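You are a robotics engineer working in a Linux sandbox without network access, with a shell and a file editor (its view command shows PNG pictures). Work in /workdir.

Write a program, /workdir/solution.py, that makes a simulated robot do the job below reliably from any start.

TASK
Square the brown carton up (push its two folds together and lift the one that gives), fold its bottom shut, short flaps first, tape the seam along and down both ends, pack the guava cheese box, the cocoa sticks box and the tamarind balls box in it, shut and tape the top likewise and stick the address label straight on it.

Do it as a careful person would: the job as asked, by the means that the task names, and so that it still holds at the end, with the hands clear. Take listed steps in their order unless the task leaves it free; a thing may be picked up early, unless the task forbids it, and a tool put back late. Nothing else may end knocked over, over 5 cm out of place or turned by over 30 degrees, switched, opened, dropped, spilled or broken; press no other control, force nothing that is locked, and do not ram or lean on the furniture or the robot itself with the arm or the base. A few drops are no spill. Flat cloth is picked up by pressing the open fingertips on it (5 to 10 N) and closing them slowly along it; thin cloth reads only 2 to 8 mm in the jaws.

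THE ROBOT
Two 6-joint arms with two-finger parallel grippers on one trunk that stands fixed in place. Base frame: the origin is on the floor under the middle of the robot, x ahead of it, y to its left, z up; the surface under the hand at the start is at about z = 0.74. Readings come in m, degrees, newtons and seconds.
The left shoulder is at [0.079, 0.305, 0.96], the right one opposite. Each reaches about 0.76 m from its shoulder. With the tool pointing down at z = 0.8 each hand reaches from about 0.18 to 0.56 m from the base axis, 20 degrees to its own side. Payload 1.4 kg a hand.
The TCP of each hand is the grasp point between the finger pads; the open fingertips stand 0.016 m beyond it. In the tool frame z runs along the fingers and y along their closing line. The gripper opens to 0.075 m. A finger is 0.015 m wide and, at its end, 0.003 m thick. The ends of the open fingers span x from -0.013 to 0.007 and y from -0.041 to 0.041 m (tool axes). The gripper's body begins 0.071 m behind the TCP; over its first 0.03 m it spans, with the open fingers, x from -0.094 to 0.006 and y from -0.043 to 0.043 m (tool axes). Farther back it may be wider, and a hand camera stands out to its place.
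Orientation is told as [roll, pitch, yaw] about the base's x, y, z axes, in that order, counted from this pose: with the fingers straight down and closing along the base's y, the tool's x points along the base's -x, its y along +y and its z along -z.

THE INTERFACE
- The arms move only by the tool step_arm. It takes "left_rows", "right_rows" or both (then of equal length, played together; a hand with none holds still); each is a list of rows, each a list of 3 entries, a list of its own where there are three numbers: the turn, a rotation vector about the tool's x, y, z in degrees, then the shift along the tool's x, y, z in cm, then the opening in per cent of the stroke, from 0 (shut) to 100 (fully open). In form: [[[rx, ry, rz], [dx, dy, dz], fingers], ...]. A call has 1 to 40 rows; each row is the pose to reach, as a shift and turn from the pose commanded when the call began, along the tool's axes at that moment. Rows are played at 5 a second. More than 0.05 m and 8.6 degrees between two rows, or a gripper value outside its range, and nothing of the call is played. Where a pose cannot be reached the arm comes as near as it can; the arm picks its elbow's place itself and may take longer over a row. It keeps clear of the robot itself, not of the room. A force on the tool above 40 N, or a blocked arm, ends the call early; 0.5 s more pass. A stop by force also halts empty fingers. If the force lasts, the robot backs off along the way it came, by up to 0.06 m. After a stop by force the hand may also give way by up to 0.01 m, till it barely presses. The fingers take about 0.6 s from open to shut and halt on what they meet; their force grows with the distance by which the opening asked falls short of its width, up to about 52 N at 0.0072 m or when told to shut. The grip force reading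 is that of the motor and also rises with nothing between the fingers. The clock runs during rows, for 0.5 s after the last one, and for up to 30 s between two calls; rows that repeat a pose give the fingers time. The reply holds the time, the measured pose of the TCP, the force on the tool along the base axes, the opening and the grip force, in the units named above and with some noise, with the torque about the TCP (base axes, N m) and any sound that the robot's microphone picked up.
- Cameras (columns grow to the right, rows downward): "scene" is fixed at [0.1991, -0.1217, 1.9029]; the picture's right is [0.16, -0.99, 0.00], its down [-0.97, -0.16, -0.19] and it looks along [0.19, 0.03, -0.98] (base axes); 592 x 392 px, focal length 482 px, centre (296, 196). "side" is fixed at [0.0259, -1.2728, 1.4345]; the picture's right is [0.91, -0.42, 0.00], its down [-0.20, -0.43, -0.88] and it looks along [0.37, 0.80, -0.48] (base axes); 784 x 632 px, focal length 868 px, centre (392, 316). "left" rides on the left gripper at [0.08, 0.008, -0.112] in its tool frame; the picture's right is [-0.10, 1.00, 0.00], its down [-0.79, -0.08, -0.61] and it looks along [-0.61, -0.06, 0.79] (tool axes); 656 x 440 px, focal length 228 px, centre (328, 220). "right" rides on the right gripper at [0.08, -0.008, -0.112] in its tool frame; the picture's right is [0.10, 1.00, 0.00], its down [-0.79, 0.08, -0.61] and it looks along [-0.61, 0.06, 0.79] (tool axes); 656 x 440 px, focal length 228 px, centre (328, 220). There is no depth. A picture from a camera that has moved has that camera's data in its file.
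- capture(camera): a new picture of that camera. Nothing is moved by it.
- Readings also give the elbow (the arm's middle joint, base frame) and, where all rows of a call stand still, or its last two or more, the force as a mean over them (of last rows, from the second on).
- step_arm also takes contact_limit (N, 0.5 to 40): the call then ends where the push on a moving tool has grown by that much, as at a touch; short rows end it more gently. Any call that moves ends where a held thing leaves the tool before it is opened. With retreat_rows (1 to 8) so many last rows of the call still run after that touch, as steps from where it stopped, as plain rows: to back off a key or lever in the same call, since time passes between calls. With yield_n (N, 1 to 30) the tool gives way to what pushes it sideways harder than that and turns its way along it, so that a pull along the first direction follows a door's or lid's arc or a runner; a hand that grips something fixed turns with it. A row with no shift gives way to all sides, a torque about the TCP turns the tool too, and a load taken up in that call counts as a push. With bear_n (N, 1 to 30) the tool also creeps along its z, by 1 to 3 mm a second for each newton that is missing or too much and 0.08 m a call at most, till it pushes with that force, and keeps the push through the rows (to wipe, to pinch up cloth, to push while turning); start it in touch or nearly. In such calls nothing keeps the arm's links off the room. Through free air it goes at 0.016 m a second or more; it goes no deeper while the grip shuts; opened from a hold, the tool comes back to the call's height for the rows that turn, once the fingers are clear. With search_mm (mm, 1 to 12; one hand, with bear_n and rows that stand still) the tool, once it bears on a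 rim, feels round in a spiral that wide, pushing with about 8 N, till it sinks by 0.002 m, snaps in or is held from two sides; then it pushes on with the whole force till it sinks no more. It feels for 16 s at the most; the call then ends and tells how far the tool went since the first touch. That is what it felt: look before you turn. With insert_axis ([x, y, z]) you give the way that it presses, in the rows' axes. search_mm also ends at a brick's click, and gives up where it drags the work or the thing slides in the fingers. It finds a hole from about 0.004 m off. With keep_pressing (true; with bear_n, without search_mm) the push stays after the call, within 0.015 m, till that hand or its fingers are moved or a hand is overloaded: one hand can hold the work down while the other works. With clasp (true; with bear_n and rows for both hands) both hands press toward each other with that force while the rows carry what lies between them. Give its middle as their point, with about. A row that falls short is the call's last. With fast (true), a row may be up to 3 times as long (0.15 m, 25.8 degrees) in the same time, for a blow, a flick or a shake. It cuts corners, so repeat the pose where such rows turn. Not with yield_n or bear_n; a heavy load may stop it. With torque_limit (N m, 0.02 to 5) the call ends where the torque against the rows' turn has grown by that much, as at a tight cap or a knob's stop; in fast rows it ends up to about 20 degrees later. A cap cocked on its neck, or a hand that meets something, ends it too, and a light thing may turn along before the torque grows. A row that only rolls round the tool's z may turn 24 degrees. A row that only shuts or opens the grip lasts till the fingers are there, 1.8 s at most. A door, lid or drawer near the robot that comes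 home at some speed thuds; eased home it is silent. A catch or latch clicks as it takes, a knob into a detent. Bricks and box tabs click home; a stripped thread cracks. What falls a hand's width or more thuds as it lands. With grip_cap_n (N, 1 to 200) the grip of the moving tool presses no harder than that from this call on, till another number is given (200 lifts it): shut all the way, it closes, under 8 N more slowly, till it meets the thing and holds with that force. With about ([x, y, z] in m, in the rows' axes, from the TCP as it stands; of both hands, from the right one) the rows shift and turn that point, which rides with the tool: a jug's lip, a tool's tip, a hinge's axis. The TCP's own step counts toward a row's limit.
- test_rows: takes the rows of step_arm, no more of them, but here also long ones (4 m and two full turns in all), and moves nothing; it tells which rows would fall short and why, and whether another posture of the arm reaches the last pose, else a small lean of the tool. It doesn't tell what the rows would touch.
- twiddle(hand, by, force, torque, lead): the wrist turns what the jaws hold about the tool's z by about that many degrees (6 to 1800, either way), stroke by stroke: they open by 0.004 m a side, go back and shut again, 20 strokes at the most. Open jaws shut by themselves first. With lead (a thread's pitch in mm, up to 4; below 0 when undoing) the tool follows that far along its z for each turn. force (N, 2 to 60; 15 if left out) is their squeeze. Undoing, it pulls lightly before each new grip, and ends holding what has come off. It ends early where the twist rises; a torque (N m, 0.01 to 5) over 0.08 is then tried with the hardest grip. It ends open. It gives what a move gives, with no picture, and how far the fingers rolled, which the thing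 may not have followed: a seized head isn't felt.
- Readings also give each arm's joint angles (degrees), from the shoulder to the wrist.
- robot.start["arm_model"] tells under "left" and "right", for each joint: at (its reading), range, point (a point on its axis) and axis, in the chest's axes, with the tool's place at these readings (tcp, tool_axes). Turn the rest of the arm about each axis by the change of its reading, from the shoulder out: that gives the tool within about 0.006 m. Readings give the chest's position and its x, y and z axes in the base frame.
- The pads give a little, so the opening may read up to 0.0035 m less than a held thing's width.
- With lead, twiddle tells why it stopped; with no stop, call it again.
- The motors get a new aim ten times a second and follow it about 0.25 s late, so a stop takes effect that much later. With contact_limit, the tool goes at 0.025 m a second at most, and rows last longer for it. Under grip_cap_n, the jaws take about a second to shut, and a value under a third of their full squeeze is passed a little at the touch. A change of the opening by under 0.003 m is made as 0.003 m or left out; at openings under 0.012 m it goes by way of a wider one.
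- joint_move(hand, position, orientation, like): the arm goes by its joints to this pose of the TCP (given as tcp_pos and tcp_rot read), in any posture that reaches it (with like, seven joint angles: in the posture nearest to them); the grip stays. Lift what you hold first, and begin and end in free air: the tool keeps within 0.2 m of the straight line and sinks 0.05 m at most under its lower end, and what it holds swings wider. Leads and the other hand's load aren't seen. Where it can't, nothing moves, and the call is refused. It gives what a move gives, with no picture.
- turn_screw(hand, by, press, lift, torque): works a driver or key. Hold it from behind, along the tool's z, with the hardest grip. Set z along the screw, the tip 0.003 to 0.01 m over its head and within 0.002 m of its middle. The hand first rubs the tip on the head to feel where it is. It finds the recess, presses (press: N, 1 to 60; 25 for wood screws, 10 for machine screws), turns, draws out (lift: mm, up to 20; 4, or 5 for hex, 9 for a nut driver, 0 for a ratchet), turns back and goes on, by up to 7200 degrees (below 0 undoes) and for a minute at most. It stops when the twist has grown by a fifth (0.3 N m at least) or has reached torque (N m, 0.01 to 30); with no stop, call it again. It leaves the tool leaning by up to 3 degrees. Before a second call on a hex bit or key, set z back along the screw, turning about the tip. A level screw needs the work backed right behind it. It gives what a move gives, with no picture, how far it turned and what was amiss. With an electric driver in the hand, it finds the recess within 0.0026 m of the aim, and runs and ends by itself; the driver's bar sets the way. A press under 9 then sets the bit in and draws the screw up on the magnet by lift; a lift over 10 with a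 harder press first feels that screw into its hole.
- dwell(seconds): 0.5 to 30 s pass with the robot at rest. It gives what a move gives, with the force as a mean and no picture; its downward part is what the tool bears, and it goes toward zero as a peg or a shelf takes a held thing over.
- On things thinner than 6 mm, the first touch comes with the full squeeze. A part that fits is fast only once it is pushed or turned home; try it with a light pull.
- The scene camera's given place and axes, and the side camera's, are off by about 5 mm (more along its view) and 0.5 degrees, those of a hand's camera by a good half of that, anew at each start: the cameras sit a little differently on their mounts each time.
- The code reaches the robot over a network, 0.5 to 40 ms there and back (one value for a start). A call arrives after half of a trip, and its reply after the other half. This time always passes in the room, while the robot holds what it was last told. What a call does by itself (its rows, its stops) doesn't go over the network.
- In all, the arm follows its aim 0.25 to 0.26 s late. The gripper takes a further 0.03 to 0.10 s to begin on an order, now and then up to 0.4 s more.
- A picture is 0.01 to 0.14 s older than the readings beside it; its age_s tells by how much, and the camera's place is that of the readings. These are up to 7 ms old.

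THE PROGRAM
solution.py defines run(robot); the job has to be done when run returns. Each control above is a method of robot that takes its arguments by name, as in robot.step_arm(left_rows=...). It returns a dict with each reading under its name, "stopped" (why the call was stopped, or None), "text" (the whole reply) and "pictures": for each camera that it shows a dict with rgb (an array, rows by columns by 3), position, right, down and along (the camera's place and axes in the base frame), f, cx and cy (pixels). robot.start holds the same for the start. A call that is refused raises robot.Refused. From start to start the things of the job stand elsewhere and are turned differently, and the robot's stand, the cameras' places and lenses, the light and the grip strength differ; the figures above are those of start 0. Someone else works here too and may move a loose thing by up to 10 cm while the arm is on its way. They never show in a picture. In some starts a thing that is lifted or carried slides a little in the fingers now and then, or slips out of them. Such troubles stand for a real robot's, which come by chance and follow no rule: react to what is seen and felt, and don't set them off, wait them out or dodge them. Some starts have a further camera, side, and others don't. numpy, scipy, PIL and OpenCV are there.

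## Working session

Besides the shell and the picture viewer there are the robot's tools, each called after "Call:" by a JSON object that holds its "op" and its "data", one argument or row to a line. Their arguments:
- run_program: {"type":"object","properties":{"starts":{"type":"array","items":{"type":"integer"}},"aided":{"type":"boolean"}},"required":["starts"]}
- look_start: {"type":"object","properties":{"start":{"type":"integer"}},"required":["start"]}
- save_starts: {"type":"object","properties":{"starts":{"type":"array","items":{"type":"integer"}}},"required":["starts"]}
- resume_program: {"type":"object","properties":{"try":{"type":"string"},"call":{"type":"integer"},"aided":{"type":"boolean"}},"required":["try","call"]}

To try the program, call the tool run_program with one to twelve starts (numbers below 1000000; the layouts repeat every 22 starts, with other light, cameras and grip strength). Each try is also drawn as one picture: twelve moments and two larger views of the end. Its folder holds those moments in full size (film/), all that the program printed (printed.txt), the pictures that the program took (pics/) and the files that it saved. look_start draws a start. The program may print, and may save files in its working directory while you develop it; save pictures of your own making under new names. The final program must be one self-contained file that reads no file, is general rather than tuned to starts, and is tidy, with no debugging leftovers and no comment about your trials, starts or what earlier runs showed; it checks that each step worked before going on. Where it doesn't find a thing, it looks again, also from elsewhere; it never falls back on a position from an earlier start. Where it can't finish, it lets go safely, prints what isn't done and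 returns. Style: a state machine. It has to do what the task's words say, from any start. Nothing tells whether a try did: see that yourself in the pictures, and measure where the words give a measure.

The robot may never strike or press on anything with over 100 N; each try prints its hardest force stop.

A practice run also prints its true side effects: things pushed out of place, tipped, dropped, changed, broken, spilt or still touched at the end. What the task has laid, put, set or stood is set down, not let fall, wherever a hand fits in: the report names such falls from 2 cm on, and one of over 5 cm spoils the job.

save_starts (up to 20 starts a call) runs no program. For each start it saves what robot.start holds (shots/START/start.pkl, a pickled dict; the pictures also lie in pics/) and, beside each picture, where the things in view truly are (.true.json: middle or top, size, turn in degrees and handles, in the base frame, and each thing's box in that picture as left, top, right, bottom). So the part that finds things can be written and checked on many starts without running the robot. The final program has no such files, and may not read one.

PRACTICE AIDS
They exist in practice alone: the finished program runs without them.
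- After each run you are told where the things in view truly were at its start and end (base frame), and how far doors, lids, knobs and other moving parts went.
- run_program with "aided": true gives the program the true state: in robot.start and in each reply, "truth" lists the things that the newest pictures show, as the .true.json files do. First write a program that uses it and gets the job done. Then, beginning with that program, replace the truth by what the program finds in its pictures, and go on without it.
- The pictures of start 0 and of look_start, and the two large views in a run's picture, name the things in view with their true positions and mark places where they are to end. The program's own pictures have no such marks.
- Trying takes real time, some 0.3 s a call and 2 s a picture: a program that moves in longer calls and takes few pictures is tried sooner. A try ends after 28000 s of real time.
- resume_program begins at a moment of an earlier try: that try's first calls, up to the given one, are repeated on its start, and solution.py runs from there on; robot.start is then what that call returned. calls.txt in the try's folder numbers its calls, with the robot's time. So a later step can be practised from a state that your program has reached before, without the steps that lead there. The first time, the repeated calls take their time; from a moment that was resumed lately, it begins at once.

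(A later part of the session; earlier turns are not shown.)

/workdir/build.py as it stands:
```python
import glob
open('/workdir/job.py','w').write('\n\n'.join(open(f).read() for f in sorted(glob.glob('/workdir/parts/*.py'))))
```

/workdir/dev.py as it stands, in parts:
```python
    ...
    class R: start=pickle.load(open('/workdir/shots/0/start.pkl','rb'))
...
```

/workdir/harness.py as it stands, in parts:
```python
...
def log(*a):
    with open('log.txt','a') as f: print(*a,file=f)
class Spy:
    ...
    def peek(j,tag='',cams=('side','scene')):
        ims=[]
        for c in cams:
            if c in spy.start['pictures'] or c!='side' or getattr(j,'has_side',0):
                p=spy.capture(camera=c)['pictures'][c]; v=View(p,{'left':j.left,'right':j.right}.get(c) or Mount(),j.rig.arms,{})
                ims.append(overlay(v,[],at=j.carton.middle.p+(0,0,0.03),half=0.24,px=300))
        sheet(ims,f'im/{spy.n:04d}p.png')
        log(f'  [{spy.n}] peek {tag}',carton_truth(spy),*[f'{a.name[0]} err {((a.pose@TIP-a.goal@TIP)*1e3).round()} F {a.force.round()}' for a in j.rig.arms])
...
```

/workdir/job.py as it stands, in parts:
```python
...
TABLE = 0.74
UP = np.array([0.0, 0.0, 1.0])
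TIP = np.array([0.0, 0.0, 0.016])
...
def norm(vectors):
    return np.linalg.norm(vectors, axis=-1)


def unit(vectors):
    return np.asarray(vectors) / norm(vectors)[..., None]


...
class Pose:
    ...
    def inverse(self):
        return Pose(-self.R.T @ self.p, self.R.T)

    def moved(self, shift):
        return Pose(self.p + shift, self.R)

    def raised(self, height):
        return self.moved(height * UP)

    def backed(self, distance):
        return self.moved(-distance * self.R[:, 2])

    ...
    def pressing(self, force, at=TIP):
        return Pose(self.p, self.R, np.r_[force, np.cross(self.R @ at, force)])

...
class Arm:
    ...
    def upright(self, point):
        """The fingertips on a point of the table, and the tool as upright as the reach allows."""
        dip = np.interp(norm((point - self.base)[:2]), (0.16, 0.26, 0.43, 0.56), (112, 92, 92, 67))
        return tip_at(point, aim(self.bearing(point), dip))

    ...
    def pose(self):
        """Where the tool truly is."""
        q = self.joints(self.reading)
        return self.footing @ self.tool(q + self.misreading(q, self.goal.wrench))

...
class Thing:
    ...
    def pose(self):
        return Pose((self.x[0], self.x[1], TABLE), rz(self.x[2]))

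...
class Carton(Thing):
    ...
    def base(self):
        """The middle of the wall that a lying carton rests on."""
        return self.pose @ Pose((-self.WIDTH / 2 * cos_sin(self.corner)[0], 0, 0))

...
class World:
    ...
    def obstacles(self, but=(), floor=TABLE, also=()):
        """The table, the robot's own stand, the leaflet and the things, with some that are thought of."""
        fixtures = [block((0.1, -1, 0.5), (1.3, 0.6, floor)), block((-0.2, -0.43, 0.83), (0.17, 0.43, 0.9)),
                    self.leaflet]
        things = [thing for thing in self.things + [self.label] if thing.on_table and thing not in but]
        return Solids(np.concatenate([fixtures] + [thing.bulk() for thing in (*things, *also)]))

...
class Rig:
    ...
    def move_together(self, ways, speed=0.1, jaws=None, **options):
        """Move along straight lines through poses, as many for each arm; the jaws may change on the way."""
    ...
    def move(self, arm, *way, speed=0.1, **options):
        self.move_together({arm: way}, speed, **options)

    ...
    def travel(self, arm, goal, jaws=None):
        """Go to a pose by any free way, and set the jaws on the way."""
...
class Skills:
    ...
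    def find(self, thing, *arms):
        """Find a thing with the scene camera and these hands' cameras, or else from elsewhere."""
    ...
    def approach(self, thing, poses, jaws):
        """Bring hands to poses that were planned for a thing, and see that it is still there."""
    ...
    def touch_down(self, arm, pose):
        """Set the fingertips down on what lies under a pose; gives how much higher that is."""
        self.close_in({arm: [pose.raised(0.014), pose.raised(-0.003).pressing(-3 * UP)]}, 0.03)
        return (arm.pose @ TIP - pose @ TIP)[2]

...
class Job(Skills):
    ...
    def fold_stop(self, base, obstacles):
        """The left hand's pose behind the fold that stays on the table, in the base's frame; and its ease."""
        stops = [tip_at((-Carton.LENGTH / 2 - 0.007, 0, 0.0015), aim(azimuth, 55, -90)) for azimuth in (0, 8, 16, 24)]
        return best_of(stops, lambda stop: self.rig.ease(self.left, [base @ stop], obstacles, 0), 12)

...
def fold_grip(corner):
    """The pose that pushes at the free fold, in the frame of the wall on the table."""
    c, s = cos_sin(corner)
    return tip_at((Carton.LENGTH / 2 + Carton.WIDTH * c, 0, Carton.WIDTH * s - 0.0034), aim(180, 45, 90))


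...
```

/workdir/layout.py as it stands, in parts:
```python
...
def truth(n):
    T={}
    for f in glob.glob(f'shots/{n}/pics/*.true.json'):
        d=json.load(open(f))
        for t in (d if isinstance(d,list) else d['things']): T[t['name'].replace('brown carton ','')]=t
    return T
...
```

Call:
{"op": "resume_program", "data": {
  "try": "119_start30",
  "call": 231,
  "aided": true
}}

```text
start 30: the program ran to its end; ended at 389 s after 45 calls; force stops 0; side effects: parcel is still touched; picture: runs/125_start30/film.png
truly, at the start (base frame, m): brown carton middle [0.468, -0.128, 0.742], turned 7.0 degrees; guava cheese box middle [0.415, 0.228, 0.756], turned -167.0 degrees; brown carton inside top [0.473, -0.173, 0.813], turned 7.0 degrees; cocoa sticks box middle [0.42, 0.352, 0.758], turned 148.0 degrees; tamarind balls box middle [0.46, 0.125, 0.759], turned 89.0 degrees; address label middle [0.533, 0.213, 0.815], turned -94.0 degrees; label feeder middle [0.571, 0.21, 0.777], turned -94.0 degrees; brown carton left top flap middle [0.423, -0.051, 0.748], turned to 0.0 degrees (shut 90.0, open 0.0); brown carton left wall middle [0.433, -0.133, 0.748], turned to 2.0 degrees (shut 90.0, open 0.0); brown carton front top flap middle [0.457, -0.043, 0.742], turned to 0.0 degrees (shut 90.0, open 0.0); brown carton left bottom flap middle [0.443, -0.214, 0.748], turned to 0.0 degrees (shut 90.0, open 0.0); brown carton front bottom flap middle [0.478, -0.214, 0.742], turned to 0.0 degrees (shut 90.0, open 0.0); brown carton back top flap middle [0.596, -0.026, 0.751], turned to 0.0 degrees (shut 90.0, open 0.0); brown carton back wall middle [0.607, -0.111, 0.751], turned to 178.0 degrees (shut 90.0, open 0.0)
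truly, at the end (base frame, m): brown carton middle [0.431, -0.071, 0.742], turned -94.0 degrees; guava cheese box middle [0.415, 0.228, 0.756], turned -167.0 degrees; brown carton inside top [0.387, -0.069, 0.813], turned -94.0 degrees; cocoa sticks box middle [0.42, 0.352, 0.758], turned 148.0 degrees; tamarind balls box middle [0.46, 0.125, 0.759], turned 89.0 degrees; address label middle [0.533, 0.213, 0.815], turned -94.0 degrees; brown carton left wall middle [0.434, -0.036, 0.748], turned to 2.0 degrees (shut 90.0, open 0.0); brown carton right wall middle [0.42, -0.246, 0.744], turned to 2.0 degrees (shut 90.0, open 0.0); brown carton left bottom flap middle [0.351, -0.031, 0.748], turned to 0.4 degrees (shut 90.0, open 0.0); brown carton left top flap middle [0.516, -0.042, 0.748], turned to 0.4 degrees (shut 90.0, open 0.0); brown carton back wall middle [0.423, -0.211, 0.751], turned to 178.0 degrees (shut 90.0, open 0.0); brown carton right bottom flap middle [0.338, -0.241, 0.744], turned to 0.1 degrees (shut 90.0, open 0.0); brown carton right top flap middle [0.503, -0.251, 0.744], turned to -0.0 degrees (shut 90.0, open 0.0); brown carton front bottom flap middle [0.345, -0.066, 0.742], turned to 0.0 degrees (shut 90.0, open 0.0); brown carton front top flap middle [0.518, -0.077, 0.742], turned to 0.0 degrees (shut 90.0, open 0.0); brown carton back bottom flap middle [0.337, -0.206, 0.75], turned to 0.4 degrees (shut 90.0, open 0.0)
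truly, parts that move: brown carton left top flap turns from 90 (shut) to 0 (open) degrees: 0 at the start, 0 to 0.4 on the way, 0.4 at the end; brown carton left wall turns from 90 (shut) to 0 (open) degrees: 2 at the start, 2 to 2 on the way, 2 at the end; brown carton front top flap turns from 90 (shut) to 0 (open) degrees: 0 at the start, 0 to 0 on the way, 0 at the end; brown carton left bottom flap turns from 90 (shut) to 0 (open) degrees: 0 at the start, 0 to 0.4 on the way, 0.4 at the end; brown carton front bottom flap turns from 90 (shut) to 0 (open) degrees: 0 at the start, 0 to 0 on the way, 0 at the end; brown carton back top flap turns from 90 (shut) to 0 (open) degrees: 0 at the start, 0 to 0 on the way, 0 at the end; brown carton back wall turns from 90 (shut) to 0 (open) degrees: 178 at the start, 178 to 178 on the way, 178 at the end; brown carton right wall turns from 90 (shut) to 0 (open) degrees: 2 at the start, 2 to 2 on the way, 2 at the end
```

```bash
cd /workdir && ./G
```

```text
== runs/125_start30
 [238] brown .96 [.415 -.179] -99.2 | [.406 -.175 .746] -99.0 w2.0 b 0 0 -0 0 top 0 0 -0 0
2 0 span 349 want 357 l [2 -2 -1] F [-4 15 7] r [-6 -2 2] F [-2 -13 -3] [.406 -.17 .748] -99.0 w2.0 bo
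15 0 span 349 want 354 l [2 -1 -1] F [-4 16 6] r [-3 -1 -3] F [0 -15 -1] [.407 -.169 .762] -99.0 w2.0 bo
30 0 span 347 want 345 l [1 -1 -1] F [2 11 4] r [5 2 -8] F [-2 -17 1] [.41 -.167 .776] -99.0 w2.0 bo
40 0 span 346 want 336 l [1 -1 -1] F [-3 11 7] r [14 4 -14] F [0 -19 1] [.411 -.165 .783] -99.0 w2.0 bo
40 3 span 346 want 336 l [0 -1 -1] F [-1 13 6] r [14 4 -14] F [-4 -18 4] [.411 -.164 .783] -99.0 w2.0 bo
40 6 span 346 want 336 l [-0 -2 -1] F [-4 18 7] r [14 4 -14] F [-6 -18 5] [.411 -.163 .783] -99.0 w2.0 bo
40 9 span 346 want 336 l [-1 -2 -1] F [6 18 4] r [12 2 -14] F [-1 -23 4] [.411 -.162 .783] -99.0 w2.0 bo
40 12 span 346 want 336 l [-2 -2 -2] F [-7 26 6] r [12 3 -14] F [-1 -25 3] [.41 -.162 .784] -99.0 w2.0 bo
40 15 span 346 want 336 l [-2 -3 -2] F [2 26 6] r [12 3 -14] F [-2 -27 6] [.411 -.161 .783] -99.0 w2.0 bo
40 18 span 346 want 336 l [-2 -3 -2] F [-7 30 5] r [11 5 -14] F [-7 -27 7] [.412 -.162 .784] -98.0 w2.0 bo
45 15.8 span 345 want 330 l [-5 -3 -2] F [0 26 6] r [15 7 -18] F [-2 -31 5] [.413 -.158 .786] -98.0 w2.0 bo
55 11.2 span 344 want 317 l [-8 -3 -2] F [8 21 8] r [26 11 -23] F [-1 -30 6] [.416 -.153 .791] -97.0 w2.0 bo
65 8.3 span 342 want 303 l [-13 -3 -2] F [2 23 12] r [39 13 -30] F [-2 -29 7] [.419 -.147 .793] -97.0 w2.0 bo
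75 7.0 span 340 want 286 l [-18 -4 -2] F [1 24 13] r [53 21 -37] F [-6 -29 9] [.424 -.141 .794] -95.0 w2.0 bo
85 5.7 span 339 want 267 l [-21 -5 -2] F [2 23 15] r [75 27 -48] F [1 -36 7] [.427 -.14 .791] -94.0 w2.0 bo
 [276] stopped in row 5 (right hand): the arm was blocked; the commanded pose is now the measured one
)],
 ~~~~~~~~~^^^^^^^^^^^^^^^^^^^^^^^^^^^^^^^^^^^^^^^^^^^^^^^^^^^^^^^^^^^^^^^^^^^^^^^^^^^^^^^^^^^^^^^^^
 np.linspace(arm.jaws, arm.jaws if jaws is None else jaws, len(ticks))))
 ^^^^^^^^^^^^^^^^^^^^^^^^^^^^^^^^^^^^^^^^^^^^^^^^^^^^^^^^^^^^^^^^^^^^^^^
 for arm, way in ways.items()}, **options)
 ^^^^^^^^^^^^^^^^^^^^^^^^^^^^^^^^^^^^^^^^^
 File "/workdir/job.py", line 1023, in play
 raise Trouble(stop)
job.Trouble: stopped in row 5 (right hand): the arm was blocked; the commanded pose is now the measured one
```

```bash
cd /workdir && cat > exp.py <<'E'
import traceback
from dev import *
from harness import carton_truth
def run(self,log,save):
    spy=self.rig.robot
    rig, carton, left, right = self.rig, self.carton, self.left, self.right
    def fold(corner): return carton.base @ fold_grip(corner).moved((0, 0, height))
    def go(c,push):
        d=unit(fold(c)@TIP-stop@TIP)*push
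        rig.move_together({left:[stop.pressing(0.9*d-5*UP)],right:[fold(c).pressing(-d)]},0.04)
        spy.capture(camera='scene'); return spy.truth['left wall']['now']
    st = self.fold_stop(carton.base, self.world.obstacles([carton], TABLE - 0.1))[0]
    for g in GS:
        height=0
        self.find(carton)
        self.approach(carton, {left: (carton.base @ st).raised(0.05), right: fold(2).backed(0.05)}, {left:0,right:g})
        stop, outward = carton.base @ st, carton.base.R[:, 0]
        self.touch_down(left, stop)
        height = self.touch_down(right, fold(2).moved(0.014 * outward))
        rig.move_together({left:[stop.pressing(5*outward-5*UP)],right:[fold(2).raised(-0.002).pressing(-6*outward-3*UP)]},0.03)
        b=carton.base.inverse(); s=f'g {g} {right.opening} h {height*1e3:.1f} l {(b@(left.pose@TIP)*1e3).round(1)} r {(b@(right.pose@TIP)*1e3).round(1)}'
        for c,f in ((2,9),(8,10),(10,13),(10,16),(10,19),(10,22),(10,25)):
            w=go(c,f); s+=f' {f}:{w}'
            if w>4: break
        log(s,f'span {norm(left.pose@TIP-right.pose@TIP)*1e3:.0f}')
        rig.move_together({left: [stop, stop.backed(0.05)], right: [fold(5), fold(5).backed(0.05)]})
        p=right.upright(carton.base@(0.09,0,0.01)); rig.travel(right,p.raised(0.08),0); rig.move(right,p,p.pressing(-10*UP),p.raised(0.08))
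GS=(0.011,0.003,0.009,0.005,0.007)
E
EXP=1 ./R 119_start30 231
```

```text
/workdir/runs/119_start30/st/231.pkl
```

Call:
{"op": "resume_program", "data": {
  "try": "119_start30",
  "call": 231,
  "aided": true
}}

```text
start 30: the program ran to its end; ended at 503 s after 129 calls; force stops 0; side effects: none; picture: runs/126_start30/film.png
truly, at the start (base frame, m): brown carton middle [0.468, -0.128, 0.742], turned 7.0 degrees; guava cheese box middle [0.415, 0.228, 0.756], turned -167.0 degrees; brown carton inside top [0.473, -0.173, 0.813], turned 7.0 degrees; cocoa sticks box middle [0.42, 0.352, 0.758], turned 148.0 degrees; tamarind balls box middle [0.46, 0.125, 0.759], turned 89.0 degrees; address label middle [0.533, 0.213, 0.815], turned -94.0 degrees; label feeder middle [0.571, 0.21, 0.777], turned -94.0 degrees; brown carton left top flap middle [0.423, -0.051, 0.748], turned to 0.0 degrees (shut 90.0, open 0.0); brown carton left wall middle [0.433, -0.133, 0.748], turned to 2.0 degrees (shut 90.0, open 0.0); brown carton front top flap middle [0.457, -0.043, 0.742], turned to 0.0 degrees (shut 90.0, open 0.0); brown carton left bottom flap middle [0.443, -0.214, 0.748], turned to 0.0 degrees (shut 90.0, open 0.0); brown carton front bottom flap middle [0.478, -0.214, 0.742], turned to 0.0 degrees (shut 90.0, open 0.0); brown carton back top flap middle [0.596, -0.026, 0.751], turned to 0.0 degrees (shut 90.0, open 0.0); brown carton back wall middle [0.607, -0.111, 0.751], turned to 178.0 degrees (shut 90.0, open 0.0)
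truly, at the end (base frame, m): brown carton middle [0.423, -0.083, 0.742], turned -99.0 degrees; guava cheese box middle [0.415, 0.228, 0.756], turned -167.0 degrees; brown carton inside top [0.379, -0.076, 0.813], turned -99.0 degrees; cocoa sticks box middle [0.42, 0.352, 0.758], turned 148.0 degrees; tamarind balls box middle [0.46, 0.125, 0.759], turned 89.0 degrees; address label middle [0.533, 0.213, 0.815], turned -94.0 degrees; brown carton back wall middle [0.401, -0.221, 0.751], turned to 178.0 degrees (shut 90.0, open 0.0); brown carton left wall middle [0.429, -0.048, 0.748], turned to 2.0 degrees (shut 90.0, open 0.0); brown carton right wall middle [0.395, -0.256, 0.744], turned to 2.0 degrees (shut 90.0, open 0.0); brown carton back bottom flap middle [0.316, -0.207, 0.75], turned to 0.1 degrees (shut 90.0, open 0.0); brown carton back top flap middle [0.486, -0.235, 0.751], turned to 0.0 degrees (shut 90.0, open 0.0); brown carton left top flap middle [0.511, -0.061, 0.748], turned to 0.2 degrees (shut 90.0, open 0.0); brown carton left bottom flap middle [0.348, -0.035, 0.748], turned to 0.3 degrees (shut 90.0, open 0.0); brown carton right bottom flap middle [0.314, -0.242, 0.744], turned to -0.0 degrees (shut 90.0, open 0.0); brown carton right top flap middle [0.477, -0.269, 0.744], turned to -0.0 degrees (shut 90.0, open 0.0); brown carton front bottom flap middle [0.338, -0.069, 0.742], turned to 0.0 degrees (shut 90.0, open 0.0)
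truly, parts that move: brown carton left top flap turns from 90 (shut) to 0 (open) degrees: 0 at the start, 0 to 0.4 on the way, 0.2 at the end; brown carton left wall turns from 90 (shut) to 0 (open) degrees: 2 at the start, 2 to 9.9 on the way, 2 at the end; brown carton front top flap turns from 90 (shut) to 0 (open) degrees: 0 at the start, 0 to 0.2 on the way, 0.2 at the end; brown carton left bottom flap turns from 90 (shut) to 0 (open) degrees: 0 at the start, 0 to 0.3 on the way, 0.3 at the end; brown carton front bottom flap turns from 90 (shut) to 0 (open) degrees: 0 at the start, 0 to 0 on the way, 0 at the end; brown carton back top flap turns from 90 (shut) to 0 (open) degrees: 0 at the start, 0 to 0 on the way, 0 at the end; brown carton back wall turns from 90 (shut) to 0 (open) degrees: 178 at the start, 170.1 to 178 on the way, 178 at the end; brown carton right wall turns from 90 (shut) to 0 (open) degrees: 2 at the start, 2 to 9.9 on the way, 2 at the end
```

```bash
cd /workdir && ./G
```

```text
== runs/126_start30
 [239] brown .97 [.415 -.179] -99.2 | [.406 -.175 .746] -99.0 w2.0 b 0 0 -0 0 top 0 0 -0 0
g .011 .0102 h 1.9 l [-109.5 .7 .8] r [244.5 .6 4] 9:2.0 10:2.0 13:2.0 16:2.0 19:2.0 22:8.4 span 352
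 [269] brown .97 [.416 -.174] -99.3 | [.407 -.17 .746] -99.0 w2.0 b 0 0 -0 0 top 0 0 -0 _
g .003 .0036 h .3 l [-111.3 -2 .5] r [240.9 0 2] 9:2.0 10:2.1 13:8.8 span 351
 [293] brown .97 [.417 -.168] -99.4 | [.407 -.164 .746] -99.0 w2.0 b 0 0 -0 0 top 0 0 -0 _
g .009 .0096 h 1.7 l [-113 -2.1 .4] r [241.8 -.2 4.1] 9:2.0 10:2.0 13:2.0 16:8.0 span 346
 [319] brown .96 [.419 -.165] -99.6 | [.41 -.162 .746] -99.0 w2.0 b 0 0 -0 0 top 0 0 -0 _
g .005 .0056 h 1.0 l [-110.8 -0 .7] r [241.9 -1 2.9] 9:2.0 10:2.0 13:9.9 span 351
 [343] brown .97 [.42 -.16] -99.8 | [.411 -.157 .746] -99.0 w2.0 b 0 0 -0 0 top 0 0 -0 _
g .007 .0059 h .9 l [-110.8 -2 .6] r [242.5 1.6 3] 9:2.0 10:2.0 13:7.1 span 351
```

```bash
cd /workdir && cp exp.py tmp/exp_sq.py && cat > exp.py <<'E'
from dev import *
from harness import carton_truth
def run(j,log,save):
    j.peek('',('side','scene','left','right')); b=j.carton.base.inverse()
    log(*[f'{a.name[0]} at {(b@(a.pose@TIP)*1e3).round(1)}' for a in j.rig.arms])
E
cp exp.py tmp/exp_peek.py
```

```text
(no output)
```

Call:
{"op": "resume_program", "data": {
  "try": "119_start30",
  "call": 365,
  "aided": true
}}

```text
start 30: the program ran to its end; ended at 568 s after 4 calls; force stops 0; side effects: parcel right is still touched; parcel back is still touched; parcel left is still touched; picture: runs/127_start30/film.png
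truly, at the start (base frame, m): brown carton middle [0.468, -0.128, 0.742], turned 7.0 degrees; guava cheese box middle [0.415, 0.228, 0.756], turned -167.0 degrees; brown carton inside top [0.473, -0.173, 0.813], turned 7.0 degrees; cocoa sticks box middle [0.42, 0.352, 0.758], turned 148.0 degrees; tamarind balls box middle [0.46, 0.125, 0.759], turned 89.0 degrees; address label middle [0.533, 0.213, 0.815], turned -94.0 degrees; label feeder middle [0.571, 0.21, 0.777], turned -94.0 degrees; brown carton left top flap middle [0.423, -0.051, 0.748], turned to 0.0 degrees (shut 90.0, open 0.0); brown carton left wall middle [0.433, -0.133, 0.748], turned to 2.0 degrees (shut 90.0, open 0.0); brown carton front top flap middle [0.457, -0.043, 0.742], turned to 0.0 degrees (shut 90.0, open 0.0); brown carton left bottom flap middle [0.443, -0.214, 0.748], turned to 0.0 degrees (shut 90.0, open 0.0); brown carton front bottom flap middle [0.478, -0.214, 0.742], turned to 0.0 degrees (shut 90.0, open 0.0); brown carton back top flap middle [0.596, -0.026, 0.751], turned to 0.0 degrees (shut 90.0, open 0.0); brown carton back wall middle [0.607, -0.111, 0.751], turned to 178.0 degrees (shut 90.0, open 0.0)
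truly, at the end (base frame, m): brown carton middle [0.426, -0.107, 0.773], turned -99.0 degrees; guava cheese box middle [0.415, 0.228, 0.756], turned -167.0 degrees; brown carton inside top [0.384, -0.08, 0.841], turned -99.0 degrees; cocoa sticks box middle [0.42, 0.352, 0.758], turned 148.0 degrees; tamarind balls box middle [0.46, 0.125, 0.759], turned 89.0 degrees; address label middle [0.533, 0.213, 0.815], turned -94.0 degrees; brown carton right wall middle [0.406, -0.23, 0.871], turned to 55.1 degrees (shut 90.0, open 0.0); brown carton left wall middle [0.438, -0.027, 0.812], turned to 55.1 degrees (shut 90.0, open 0.0); brown carton right top flap middle [0.488, -0.242, 0.872], turned to 0.1 degrees (shut 90.0, open 0.0); brown carton right bottom flap middle [0.325, -0.217, 0.869], turned to -0.0 degrees (shut 90.0, open 0.0); brown carton back wall middle [0.418, -0.149, 0.909], turned to 124.9 degrees (shut 90.0, open 0.0); brown carton left bottom flap middle [0.357, -0.015, 0.811], turned to 0.4 degrees (shut 90.0, open 0.0); brown carton left top flap middle [0.52, -0.04, 0.813], turned to 0.4 degrees (shut 90.0, open 0.0); brown carton back top flap middle [0.503, -0.162, 0.911], turned to 0.0 degrees (shut 90.0, open 0.0); brown carton back bottom flap middle [0.333, -0.136, 0.908], turned to 0.1 degrees (shut 90.0, open 0.0); brown carton front bottom flap middle [0.341, -0.094, 0.772], turned to 0.0 degrees (shut 90.0, open 0.0)
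truly, parts that move: brown carton left top flap turns from 90 (shut) to 0 (open) degrees: 0 at the start, 0 to 0.4 on the way, 0.4 at the end; brown carton left wall turns from 90 (shut) to 0 (open) degrees: 2 at the start, 2 to 55.1 on the way, 55.1 at the end; brown carton front top flap turns from 90 (shut) to 0 (open) degrees: 0 at the start, 0 to 0 on the way, 0 at the end; brown carton left bottom flap turns from 90 (shut) to 0 (open) degrees: 0 at the start, 0 to 0.4 on the way, 0.4 at the end; brown carton front bottom flap turns from 90 (shut) to 0 (open) degrees: 0 at the start, 0 to 0 on the way, 0 at the end; brown carton back top flap turns from 90 (shut) to 0 (open) degrees: 0 at the start, 0 to 0 on the way, 0 at the end; brown carton back wall turns from 90 (shut) to 0 (open) degrees: 178 at the start, 124.9 to 178 on the way, 124.9 at the end; brown carton right wall turns from 90 (shut) to 0 (open) degrees: 2 at the start, 2 to 55.1 on the way, 55.1 at the end
```

```bash
cd /workdir && ./G; ./M 127_30:p
```

```text
== runs/127_start30
 [235] peek [.422 -.129 .841] -99.0 w55.1 b 0 0 -0 0 top 0 0 0 0 l err [-0 -5 -2] F [0 0 -0] r err [2 2 -2] F [5 1 -3]
l at [-655.2 -101.4 417.4] r at [68.3 2 77.2]
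```

View /workdir/tmp/a.png

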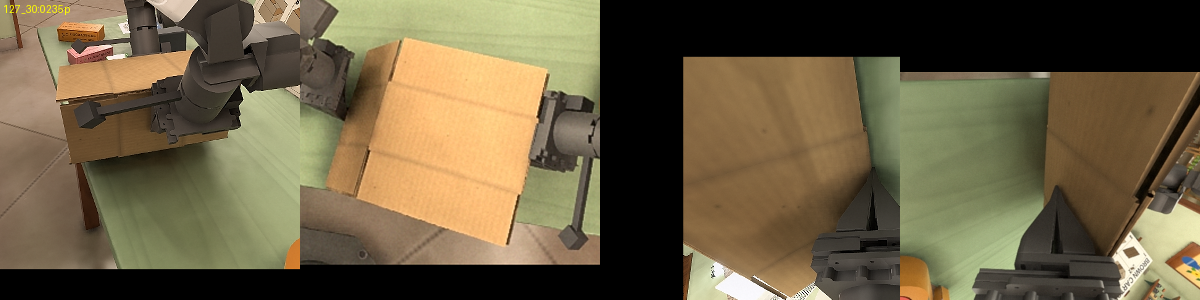

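```bash
cd /workdir && cat parts/e_world.py; sed -n '/^class Carton/,/^class Gun/p' parts/c_things.py | head -120
```

```text
# ------------------------------------------------------------------------------ the world

class World:
    """What is known of the table and of the things on it."""

    def __init__(self):
        self.carton, self.gun, self.label = Carton(), Gun(), Label()
        self.feeder = Box('label feeder', {'grey': 1, 'white': 0.8, 'blue': 0.8}, (0.108, 0.116, 0.073))
        self.boxes = [Box('guava cheese box', {'pink': 1, 'red': 0.8, 'white': 0}, (0.095, 0.048, 0.032), 1.7),
                      Box('cocoa sticks box', {'orange': 1, 'card': 0.5, 'white': 0}, (0.11, 0.044, 0.036), 1.2),
                      Box('tamarind balls box', {'green': 1, 'white': 0}, (0.075, 0.05, 0.038), 0.9)]
        self.things = [self.carton, self.gun, self.feeder, *self.boxes]
        self.top = None
        self.leaflet = block((0.58, -0.7, TABLE), (0.9, 0.1, TABLE + 0.3))

    def obstacles(self, but=(), floor=TABLE, also=()):
        """The table, the robot's own stand, the leaflet and the things, with some that are thought of."""
        fixtures = [block((0.1, -1, 0.5), (1.3, 0.6, floor)), block((-0.2, -0.43, 0.83), (0.17, 0.43, 0.9)),
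                    self.leaflet]
        things = [thing for thing in self.things + [self.label] if thing.on_table and thing not in but]
        return Solids(np.concatenate([fixtures] + [thing.bulk() for thing in (*things, *also)]))

    def depth_on_top(self, points):
        """How far points lie inside the table top's edges."""
        return (self.top.half[0] - np.abs(points @ self.top.axes[0].T - self.top.origin[0]))[..., :2].min(-1)

    def find_table(self, views):
        """Find the table's top, and the leaflet that leans back from its foot on it."""
        spots = grid((0.55, -0.2), 0.5, 0.75, 0.005).reshape(201, -1, 3)
        def seen(colour):
            return np.array([look_up(view.shows(colour) * (1 - view.robot), view.project(spots)[0])
                             * (norm(spots - view.pose.p) < 2.2 * (view.pose.p[2] - TABLE))
                             for view in views])
        green = seen('table').any(0)
        (x, y), size, yaw = cv2.minAreaRect(spots[largest_patch(green)][:, :2].astype(np.float32))
        half = np.r_[size, 0.01] / 2
        self.top = Solids([Pose((x, y, TABLE), rz(yaw)) @ block(-half, half)])
        sheet = spots[largest_patch(seen('white').any(0) & ~green & (self.depth_on_top(spots) > 0))]
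        yaw = max(range(-40, 41), key=lambda a: ((sheet - sheet.mean(0)) @ rz(a))[:, 0].min())
        local = sheet @ rz(yaw)
        foot = local[local[:, 0] < local[:, 0].min() + 0.03]
        self.leaflet = (Pose(rz(yaw) @ (foot[:, 0].min(), 0, TABLE), rz(yaw) @ ry(15))
                        @ block((0, foot[:, 1].min() - 0.01, 0), (0.15, foot[:, 1].max() + 0.01, 0.31)))

    def evidence(self, thing, views):
        beneath = self.feeder if thing is self.label else None
        others = [other for other in self.things if other.on_table and other not in (thing, beneath)]
        return {(thing, view): view.evidence(thing, others) for view in views}

    def locate(self, thing, views):
        """Fit a thing to the pictures: at its last place, near it, or else anywhere on the table.

        A thing that someone else has moved belongs where they have put it.
        """
        evidence, before = self.evidence(thing, views), thing.x.copy()
        spots = grid((0.48, -0.2), 0.32, 0.6, 0.01)
        spots = spots[self.depth_on_top(spots) > 0.02]
        spots = spots[Solids([self.leaflet]).gaps(np.c_[spots + 0.02 * UP, 0 * spots[:, 0]]) > 0.01]
        searches = [(grid(before, 0, 0, 1), before[2:3]),
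                    (grid(before, 0.04, 0.04, 0.005), before[2] + np.arange(-16, 17, 4)),
                    (spots, np.arange(0, thing.period, 7.5))]
        best, to_beat = before, 0.4
        for spots, yaws in searches if thing.on_table else searches[2:]:
            if to_beat < 0.85:
                search(thing, evidence, spots, yaws)
                fit({thing: thing.x.copy()}, evidence, (12, 8, 6, 4, 3, 3, 2, 2))
                if is_there(thing, evidence) and outline_match(evidence) >= to_beat:
                    best, to_beat = thing.x.copy(), outline_match(evidence) + 0.08
        thing.x = best
        thing.x[2] = nearest(best[2], before[2], thing.period)
        if best is before:
            return False
        if thing.home is not None and not thing.handled:
            thing.home += best - before
        thing.on_table, thing.handled = True, False
        return True

    def shows_packed(self, box, view):
        """Whether a picture shows a box through the open carton's mouth."""
        mouth = view.draw(self.carton.rim @ block((-0.09, -0.06, 0.07), (0.09, 0.06, 0.07))[None])[0]
        hues = [name for name in COLOURS if box.colours.get('green' if name == 'table' else name, 0) > 0.7]
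        pixel = norm(view.pose.p - self.carton.middle.p) / view.focal
        patch = cv2.morphologyEx(mouth * (1 - view.robot) * sum(map(view.shows, hues)), cv2.MORPH_OPEN,
                                 np.ones((round(0.012 / pixel),) * 2))
        return patch.sum() * pixel ** 2 > 0.025 ** 2

    def fit_shape(self, views):
        """Fit the angles of the carton's walls and flaps, too; this takes views from several sides."""
        carton = self.carton
        carton.sigma[3:] = 3
        fit({carton: carton.x.copy()}, self.evidence(carton, views), (8, 6, 4, 3, 3, 2, 2))
        carton.sigma[3:] = 0

    def locate_label(self, views):
        """The label lies in the middle of the feeder's front edge; find which edge that is."""
        evidence = self.evidence(self.label, views)
        sides = [self.feeder.pose.turned(rz(90 * k)) @ Pose((-0.043, 0, 0)) for k in range(4)]
        points = inner_points(self.label)
        self.label.put(sides[agreement(evidence, np.array([side @ points for side in sides])).mean(1).argmax()])
        self.feeder.x[2] = self.label.x[2]
        fit({self.label: self.label.x.copy()}, evidence, (8, 6, 4, 3, 2, 2))
        self.label.on_table = agreement(evidence, self.label.pose @ points[None]).mean() > 0.3
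        return self.label.on_table

    def orient_flat_carton(self, views):
        """Its outline is the same both ways round; the dark slits between the flaps are not."""
        def darkness(turn):
            line = np.array([(-0.035, y, 0.01) for y in (-0.11, -0.09, -0.07, 0.07, 0.09, 0.11)])
            across = line[:, None] + np.linspace(-0.012, 0.012, 17)[:, None] * (1, 0, 0)
            total = 0
            for view in views:
                pixels = view.project(self.carton.pose.turned(rz(turn)) @ across)[0]
                shade = look_up(view.rgb[..., 0].astype(np.float32), pixels)
                shade = shade[look_up(view.shows('card'), pixels).mean(1) > 0.75]
                total += (1 - shade.min(1) / np.median(shade, 1)).sum()
            return total

        self.carton.x[2] = nearest(self.carton.x[2] + max((0, 180), key=darkness), -90, 360)

    def calibrate(self, views, things, reaches, extra_terms):
        """Fit the things, the arms and the cameras to the pictures, all at once."""
        priors = {view.owner: 0 * view.owner.x for view in views}
        priors.update({thing: thing.x.copy() for thing in things})
        evidence = {}
        for thing in things:
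            evidence.update(self.evidence(thing, views))
        fit(priors, evidence, reaches, extra_terms)
        for view in views:
            view.mask_robot()


def largest_patch(mask):
    count, labels, stats, _ = cv2.connectedComponentsWithStats(
        cv2.morphologyEx(mask.astype(np.uint8), cv2.MORPH_OPEN, np.ones((2, 2))))
    if count < 2:
        raise Trouble('the table is not in view')
    return labels == 1 + stats[1:, cv2.CC_STAT_AREA].argmax()
class Carton(Thing):
    """The carton, standing with its seam along x or lying on one of its walls, the bed.

    x holds the place and the yaw, the angle between the front and the left wall, and the angles
    by which the four upper and the four lower flaps are folded in. Of a lying carton, the upper
    flaps are those toward -y.
    """

    LENGTH, WIDTH, HEIGHT, FLAP, CARD = 0.21, 0.14, 0.101, 0.0713, 0.0036
    LEFT, FRONT, RIGHT, BACK = range(4)

    def __init__(self):
        super().__init__('brown carton', {'card': 1, 'orange': 0.8})
        self.x = np.r_[0, 0, 0, 2.0, np.zeros(8)]
        self.sigma = np.r_[self.sigma, np.zeros(9)]
        self.bed, self.filled = self.FRONT, False

    @property
    def corner(self):
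        return self.x[3]

    @property
    def upper(self):
        return self.x[4:8]

    @property
    def lower(self):
        return self.x[8:]

    def stance(self):
        """The frame in the middle of the four walls, seen from the carton's place on the table."""
        if self.bed is not None:
            frame = self.wall(self.bed)[0]
            return Pose((0, 0, self.CARD / 2 - frame.p @ frame.R[:, 0]), rx(90) @ rz(90) @ frame.R.T)
        legs = self.FLAP * np.cos(np.radians(self.lower[1::2])).max()
        return Pose((0, 0, self.HEIGHT / 2 + max(legs, self.CARD)))

    @property
    def middle(self):
        return self.pose @ self.stance()

    @property
    def balls(self):
        return lattice(self.shape().min((0, 1)), self.shape().max((0, 1)), 0.04)

    @property
    def rim(self):
        return self.middle @ Pose(self.HEIGHT / 2 * UP)

    @property
    def roof(self):
        """The frame over the carton's place, as high as its walls reach."""
        return self.pose.raised(self.shape()[::3, :, 2].max())

    @property
    def base(self):
        """The middle of the wall that a lying carton rests on."""
        return self.pose @ Pose((-self.WIDTH / 2 * cos_sin(self.corner)[0], 0, 0))

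    def shear(self, corner):
        """Note that the lying carton's walls have been swung to this angle."""
        self.put(self.base @ Pose((self.WIDTH / 2 * cos_sin(corner)[0], 0, 0)))
        self.x[3] = corner

    @classmethod
    def made_up(cls, place, bed):
        """A squared carton that lies on a wall, or else stands open on its shut bottom."""
        carton = cls()
        carton.x[3], carton.lower[:], carton.bed = 90, 90 * (bed is None), bed
        return carton.at(place)

    def at(self, place):
        """The carton as it is, but on another place."""
        moved = copy.deepcopy(self)
        moved.put(place)
        return moved

    def tumbled(self, bed):
        """The carton stood up, or else laid on a wall with its lower flaps named the upper ones."""
        after = copy.deepcopy(self)
        after.bed = bed
        if self.bed is None and bed is not None:
            after.x[3:] = 180 - self.corner, *self.lower[[0, 3, 2, 1]], *self.upper[[0, 3, 2, 1]]
        return after

    def name_sides(self, yaw):
        """Name the walls of the standing carton so that its yaw comes nearest to this one."""
        if abs(nearest(self.x[2], yaw, 360) - yaw) > 90:
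            self.x[4:] = *np.roll(self.upper, 2), *np.roll(self.lower, 2)
        self.x[2] = nearest(self.x[2], yaw)

    def wall(self, k):
        """A wall's frame (x inward, z along the tube) in the middle's, and its half sizes."""
        c, s = cos_sin(self.corner)
        sign = 1 if k in (self.RIGHT, self.BACK) else -1
        if k % 2:
            frame = Pose(sign * self.WIDTH / 2 * np.array([c, s, 0]), rz(90 * k))
            halves = self.LENGTH / 2, self.HEIGHT / 2
        else:
            frame = Pose((sign * self.LENGTH / 2, 0, 0), rz(90 * k + self.corner - 90))
            halves = self.WIDTH / 2, self.HEIGHT / 2 - self.CARD
        return frame @ Pose((-self.CARD / 2, 0, 0)), *halves

    def flap(self, k, angle):
        """The frame of an upper flap at an angle: on its hinge, x inward, z toward its edge."""
        frame, _, height = self.wall(k)
        return self.middle @ frame @ Pose(height * UP, ry(angle))

    def shape(self):
        stance, half, parts = self.stance(), self.CARD / 2, []
        for k in range(4):
            frame, width, height = self.wall(k)
            frame = stance @ frame
            flap = block((-half, 0.002 - width, 0), (half, width - 0.002, self.FLAP))
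            parts += [frame @ block((-half, -width - half, -height), (half, width + half, height)),
                      frame @ Pose(height * UP, ry(self.upper[k])) @ flap,
                      frame @ Pose(-height * UP, ry(180 - self.lower[k])) @ flap]
        return np.array(parts)
```

```bash
cd /workdir && for d in runs/119_start* runs/11[0-8]_start*; do awk '/square the carton up/{f=1} /stand it on/{f=0} f&&/shape/{printf "%s/%s ", $2, $(NF-8)}' $d/log.txt 2>/dev/null; done; echo; cat ed.py; sed -n '/^def search/,/^def fit(/p' parts/d_vision.py
```

```text
0.91/92 0.81/91 0.89/92 0.85/92 0.84/92 0.97/2 0.76/92 0.98/2 0.98/2 0.97/2 0.97/4 0.90/92 
import glob,subprocess
def rep(part,*pairs):
    f=glob.glob(f'/workdir/parts/{part}_*.py')[0] if len(part)==1 else part; s=open(f).read()
    for a,b in zip(pairs[::2],pairs[1::2]):
        if '…' in a:
            x,y=a.split('…'); assert s.count(x)==1,(s.count(x),x); i=s.index(x); j=s.index(y,i+len(x))+len(y); s=s[:i]+b+s[j:]
        else: assert s.count(a)==1,(s.count(a),a); s=s.replace(a,b)
    open(f,'w').write(s); subprocess.run(['python3','/workdir/build.py'])
def search(thing, evidence, spots, yaws):
    """Put the thing at the spot and the yaw that agree best with the pictures."""
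    points = inner_points(thing)
    scores = np.array([agreement(evidence, spots[:, None] + points @ rz(yaw).T).mean(1) for yaw in yaws])
    k, spot = np.unravel_index(scores.argmax(), scores.shape)
    thing.put(Pose(spots[spot], rz(yaws[k])))


def grid(centre, half_x, half_y, step):
    """Spots on the table round a centre."""
    x, y = np.mgrid[-half_x:half_x + 1e-6:step, -half_y:half_y + 1e-6:step].reshape(2, -1)
    return np.c_[x + centre[0], y + centre[1], np.full(len(x), TABLE)]


def fingertip_term(views):
    """Ties a hand's camera to the open fingers, whose tips stand still in all of its pictures."""
    view = views[0]
    shade = np.median([other.rgb[..., 1] for other in views], 0).astype(np.float32)
    patch = np.dstack(np.meshgrid(np.arange(-20, 20, 0.25), np.arange(-16, 32, 0.25)))
    tips = []
    for expected in view.project(FINGERTIPS, view.told)[0]:
        values = look_up(shade, expected + patch)
        dark, light = np.percentile(values, 4), np.median(values[:80])
        if dark > 0.75 * light:
            raise Trouble(f'the {view.owner.name} camera does not show the fingers')
        finger = (expected + patch)[largest_patch(values < (dark + light) / 2)]
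        top = finger[:, 1].min()
        tips.append((finger[finger[:, 1] < top + 2, 0].mean(), top))
    return lambda: np.tile((view.project(FINGERTIPS, view.mount)[0] - tips).ravel(), 10), (view.owner,)
```

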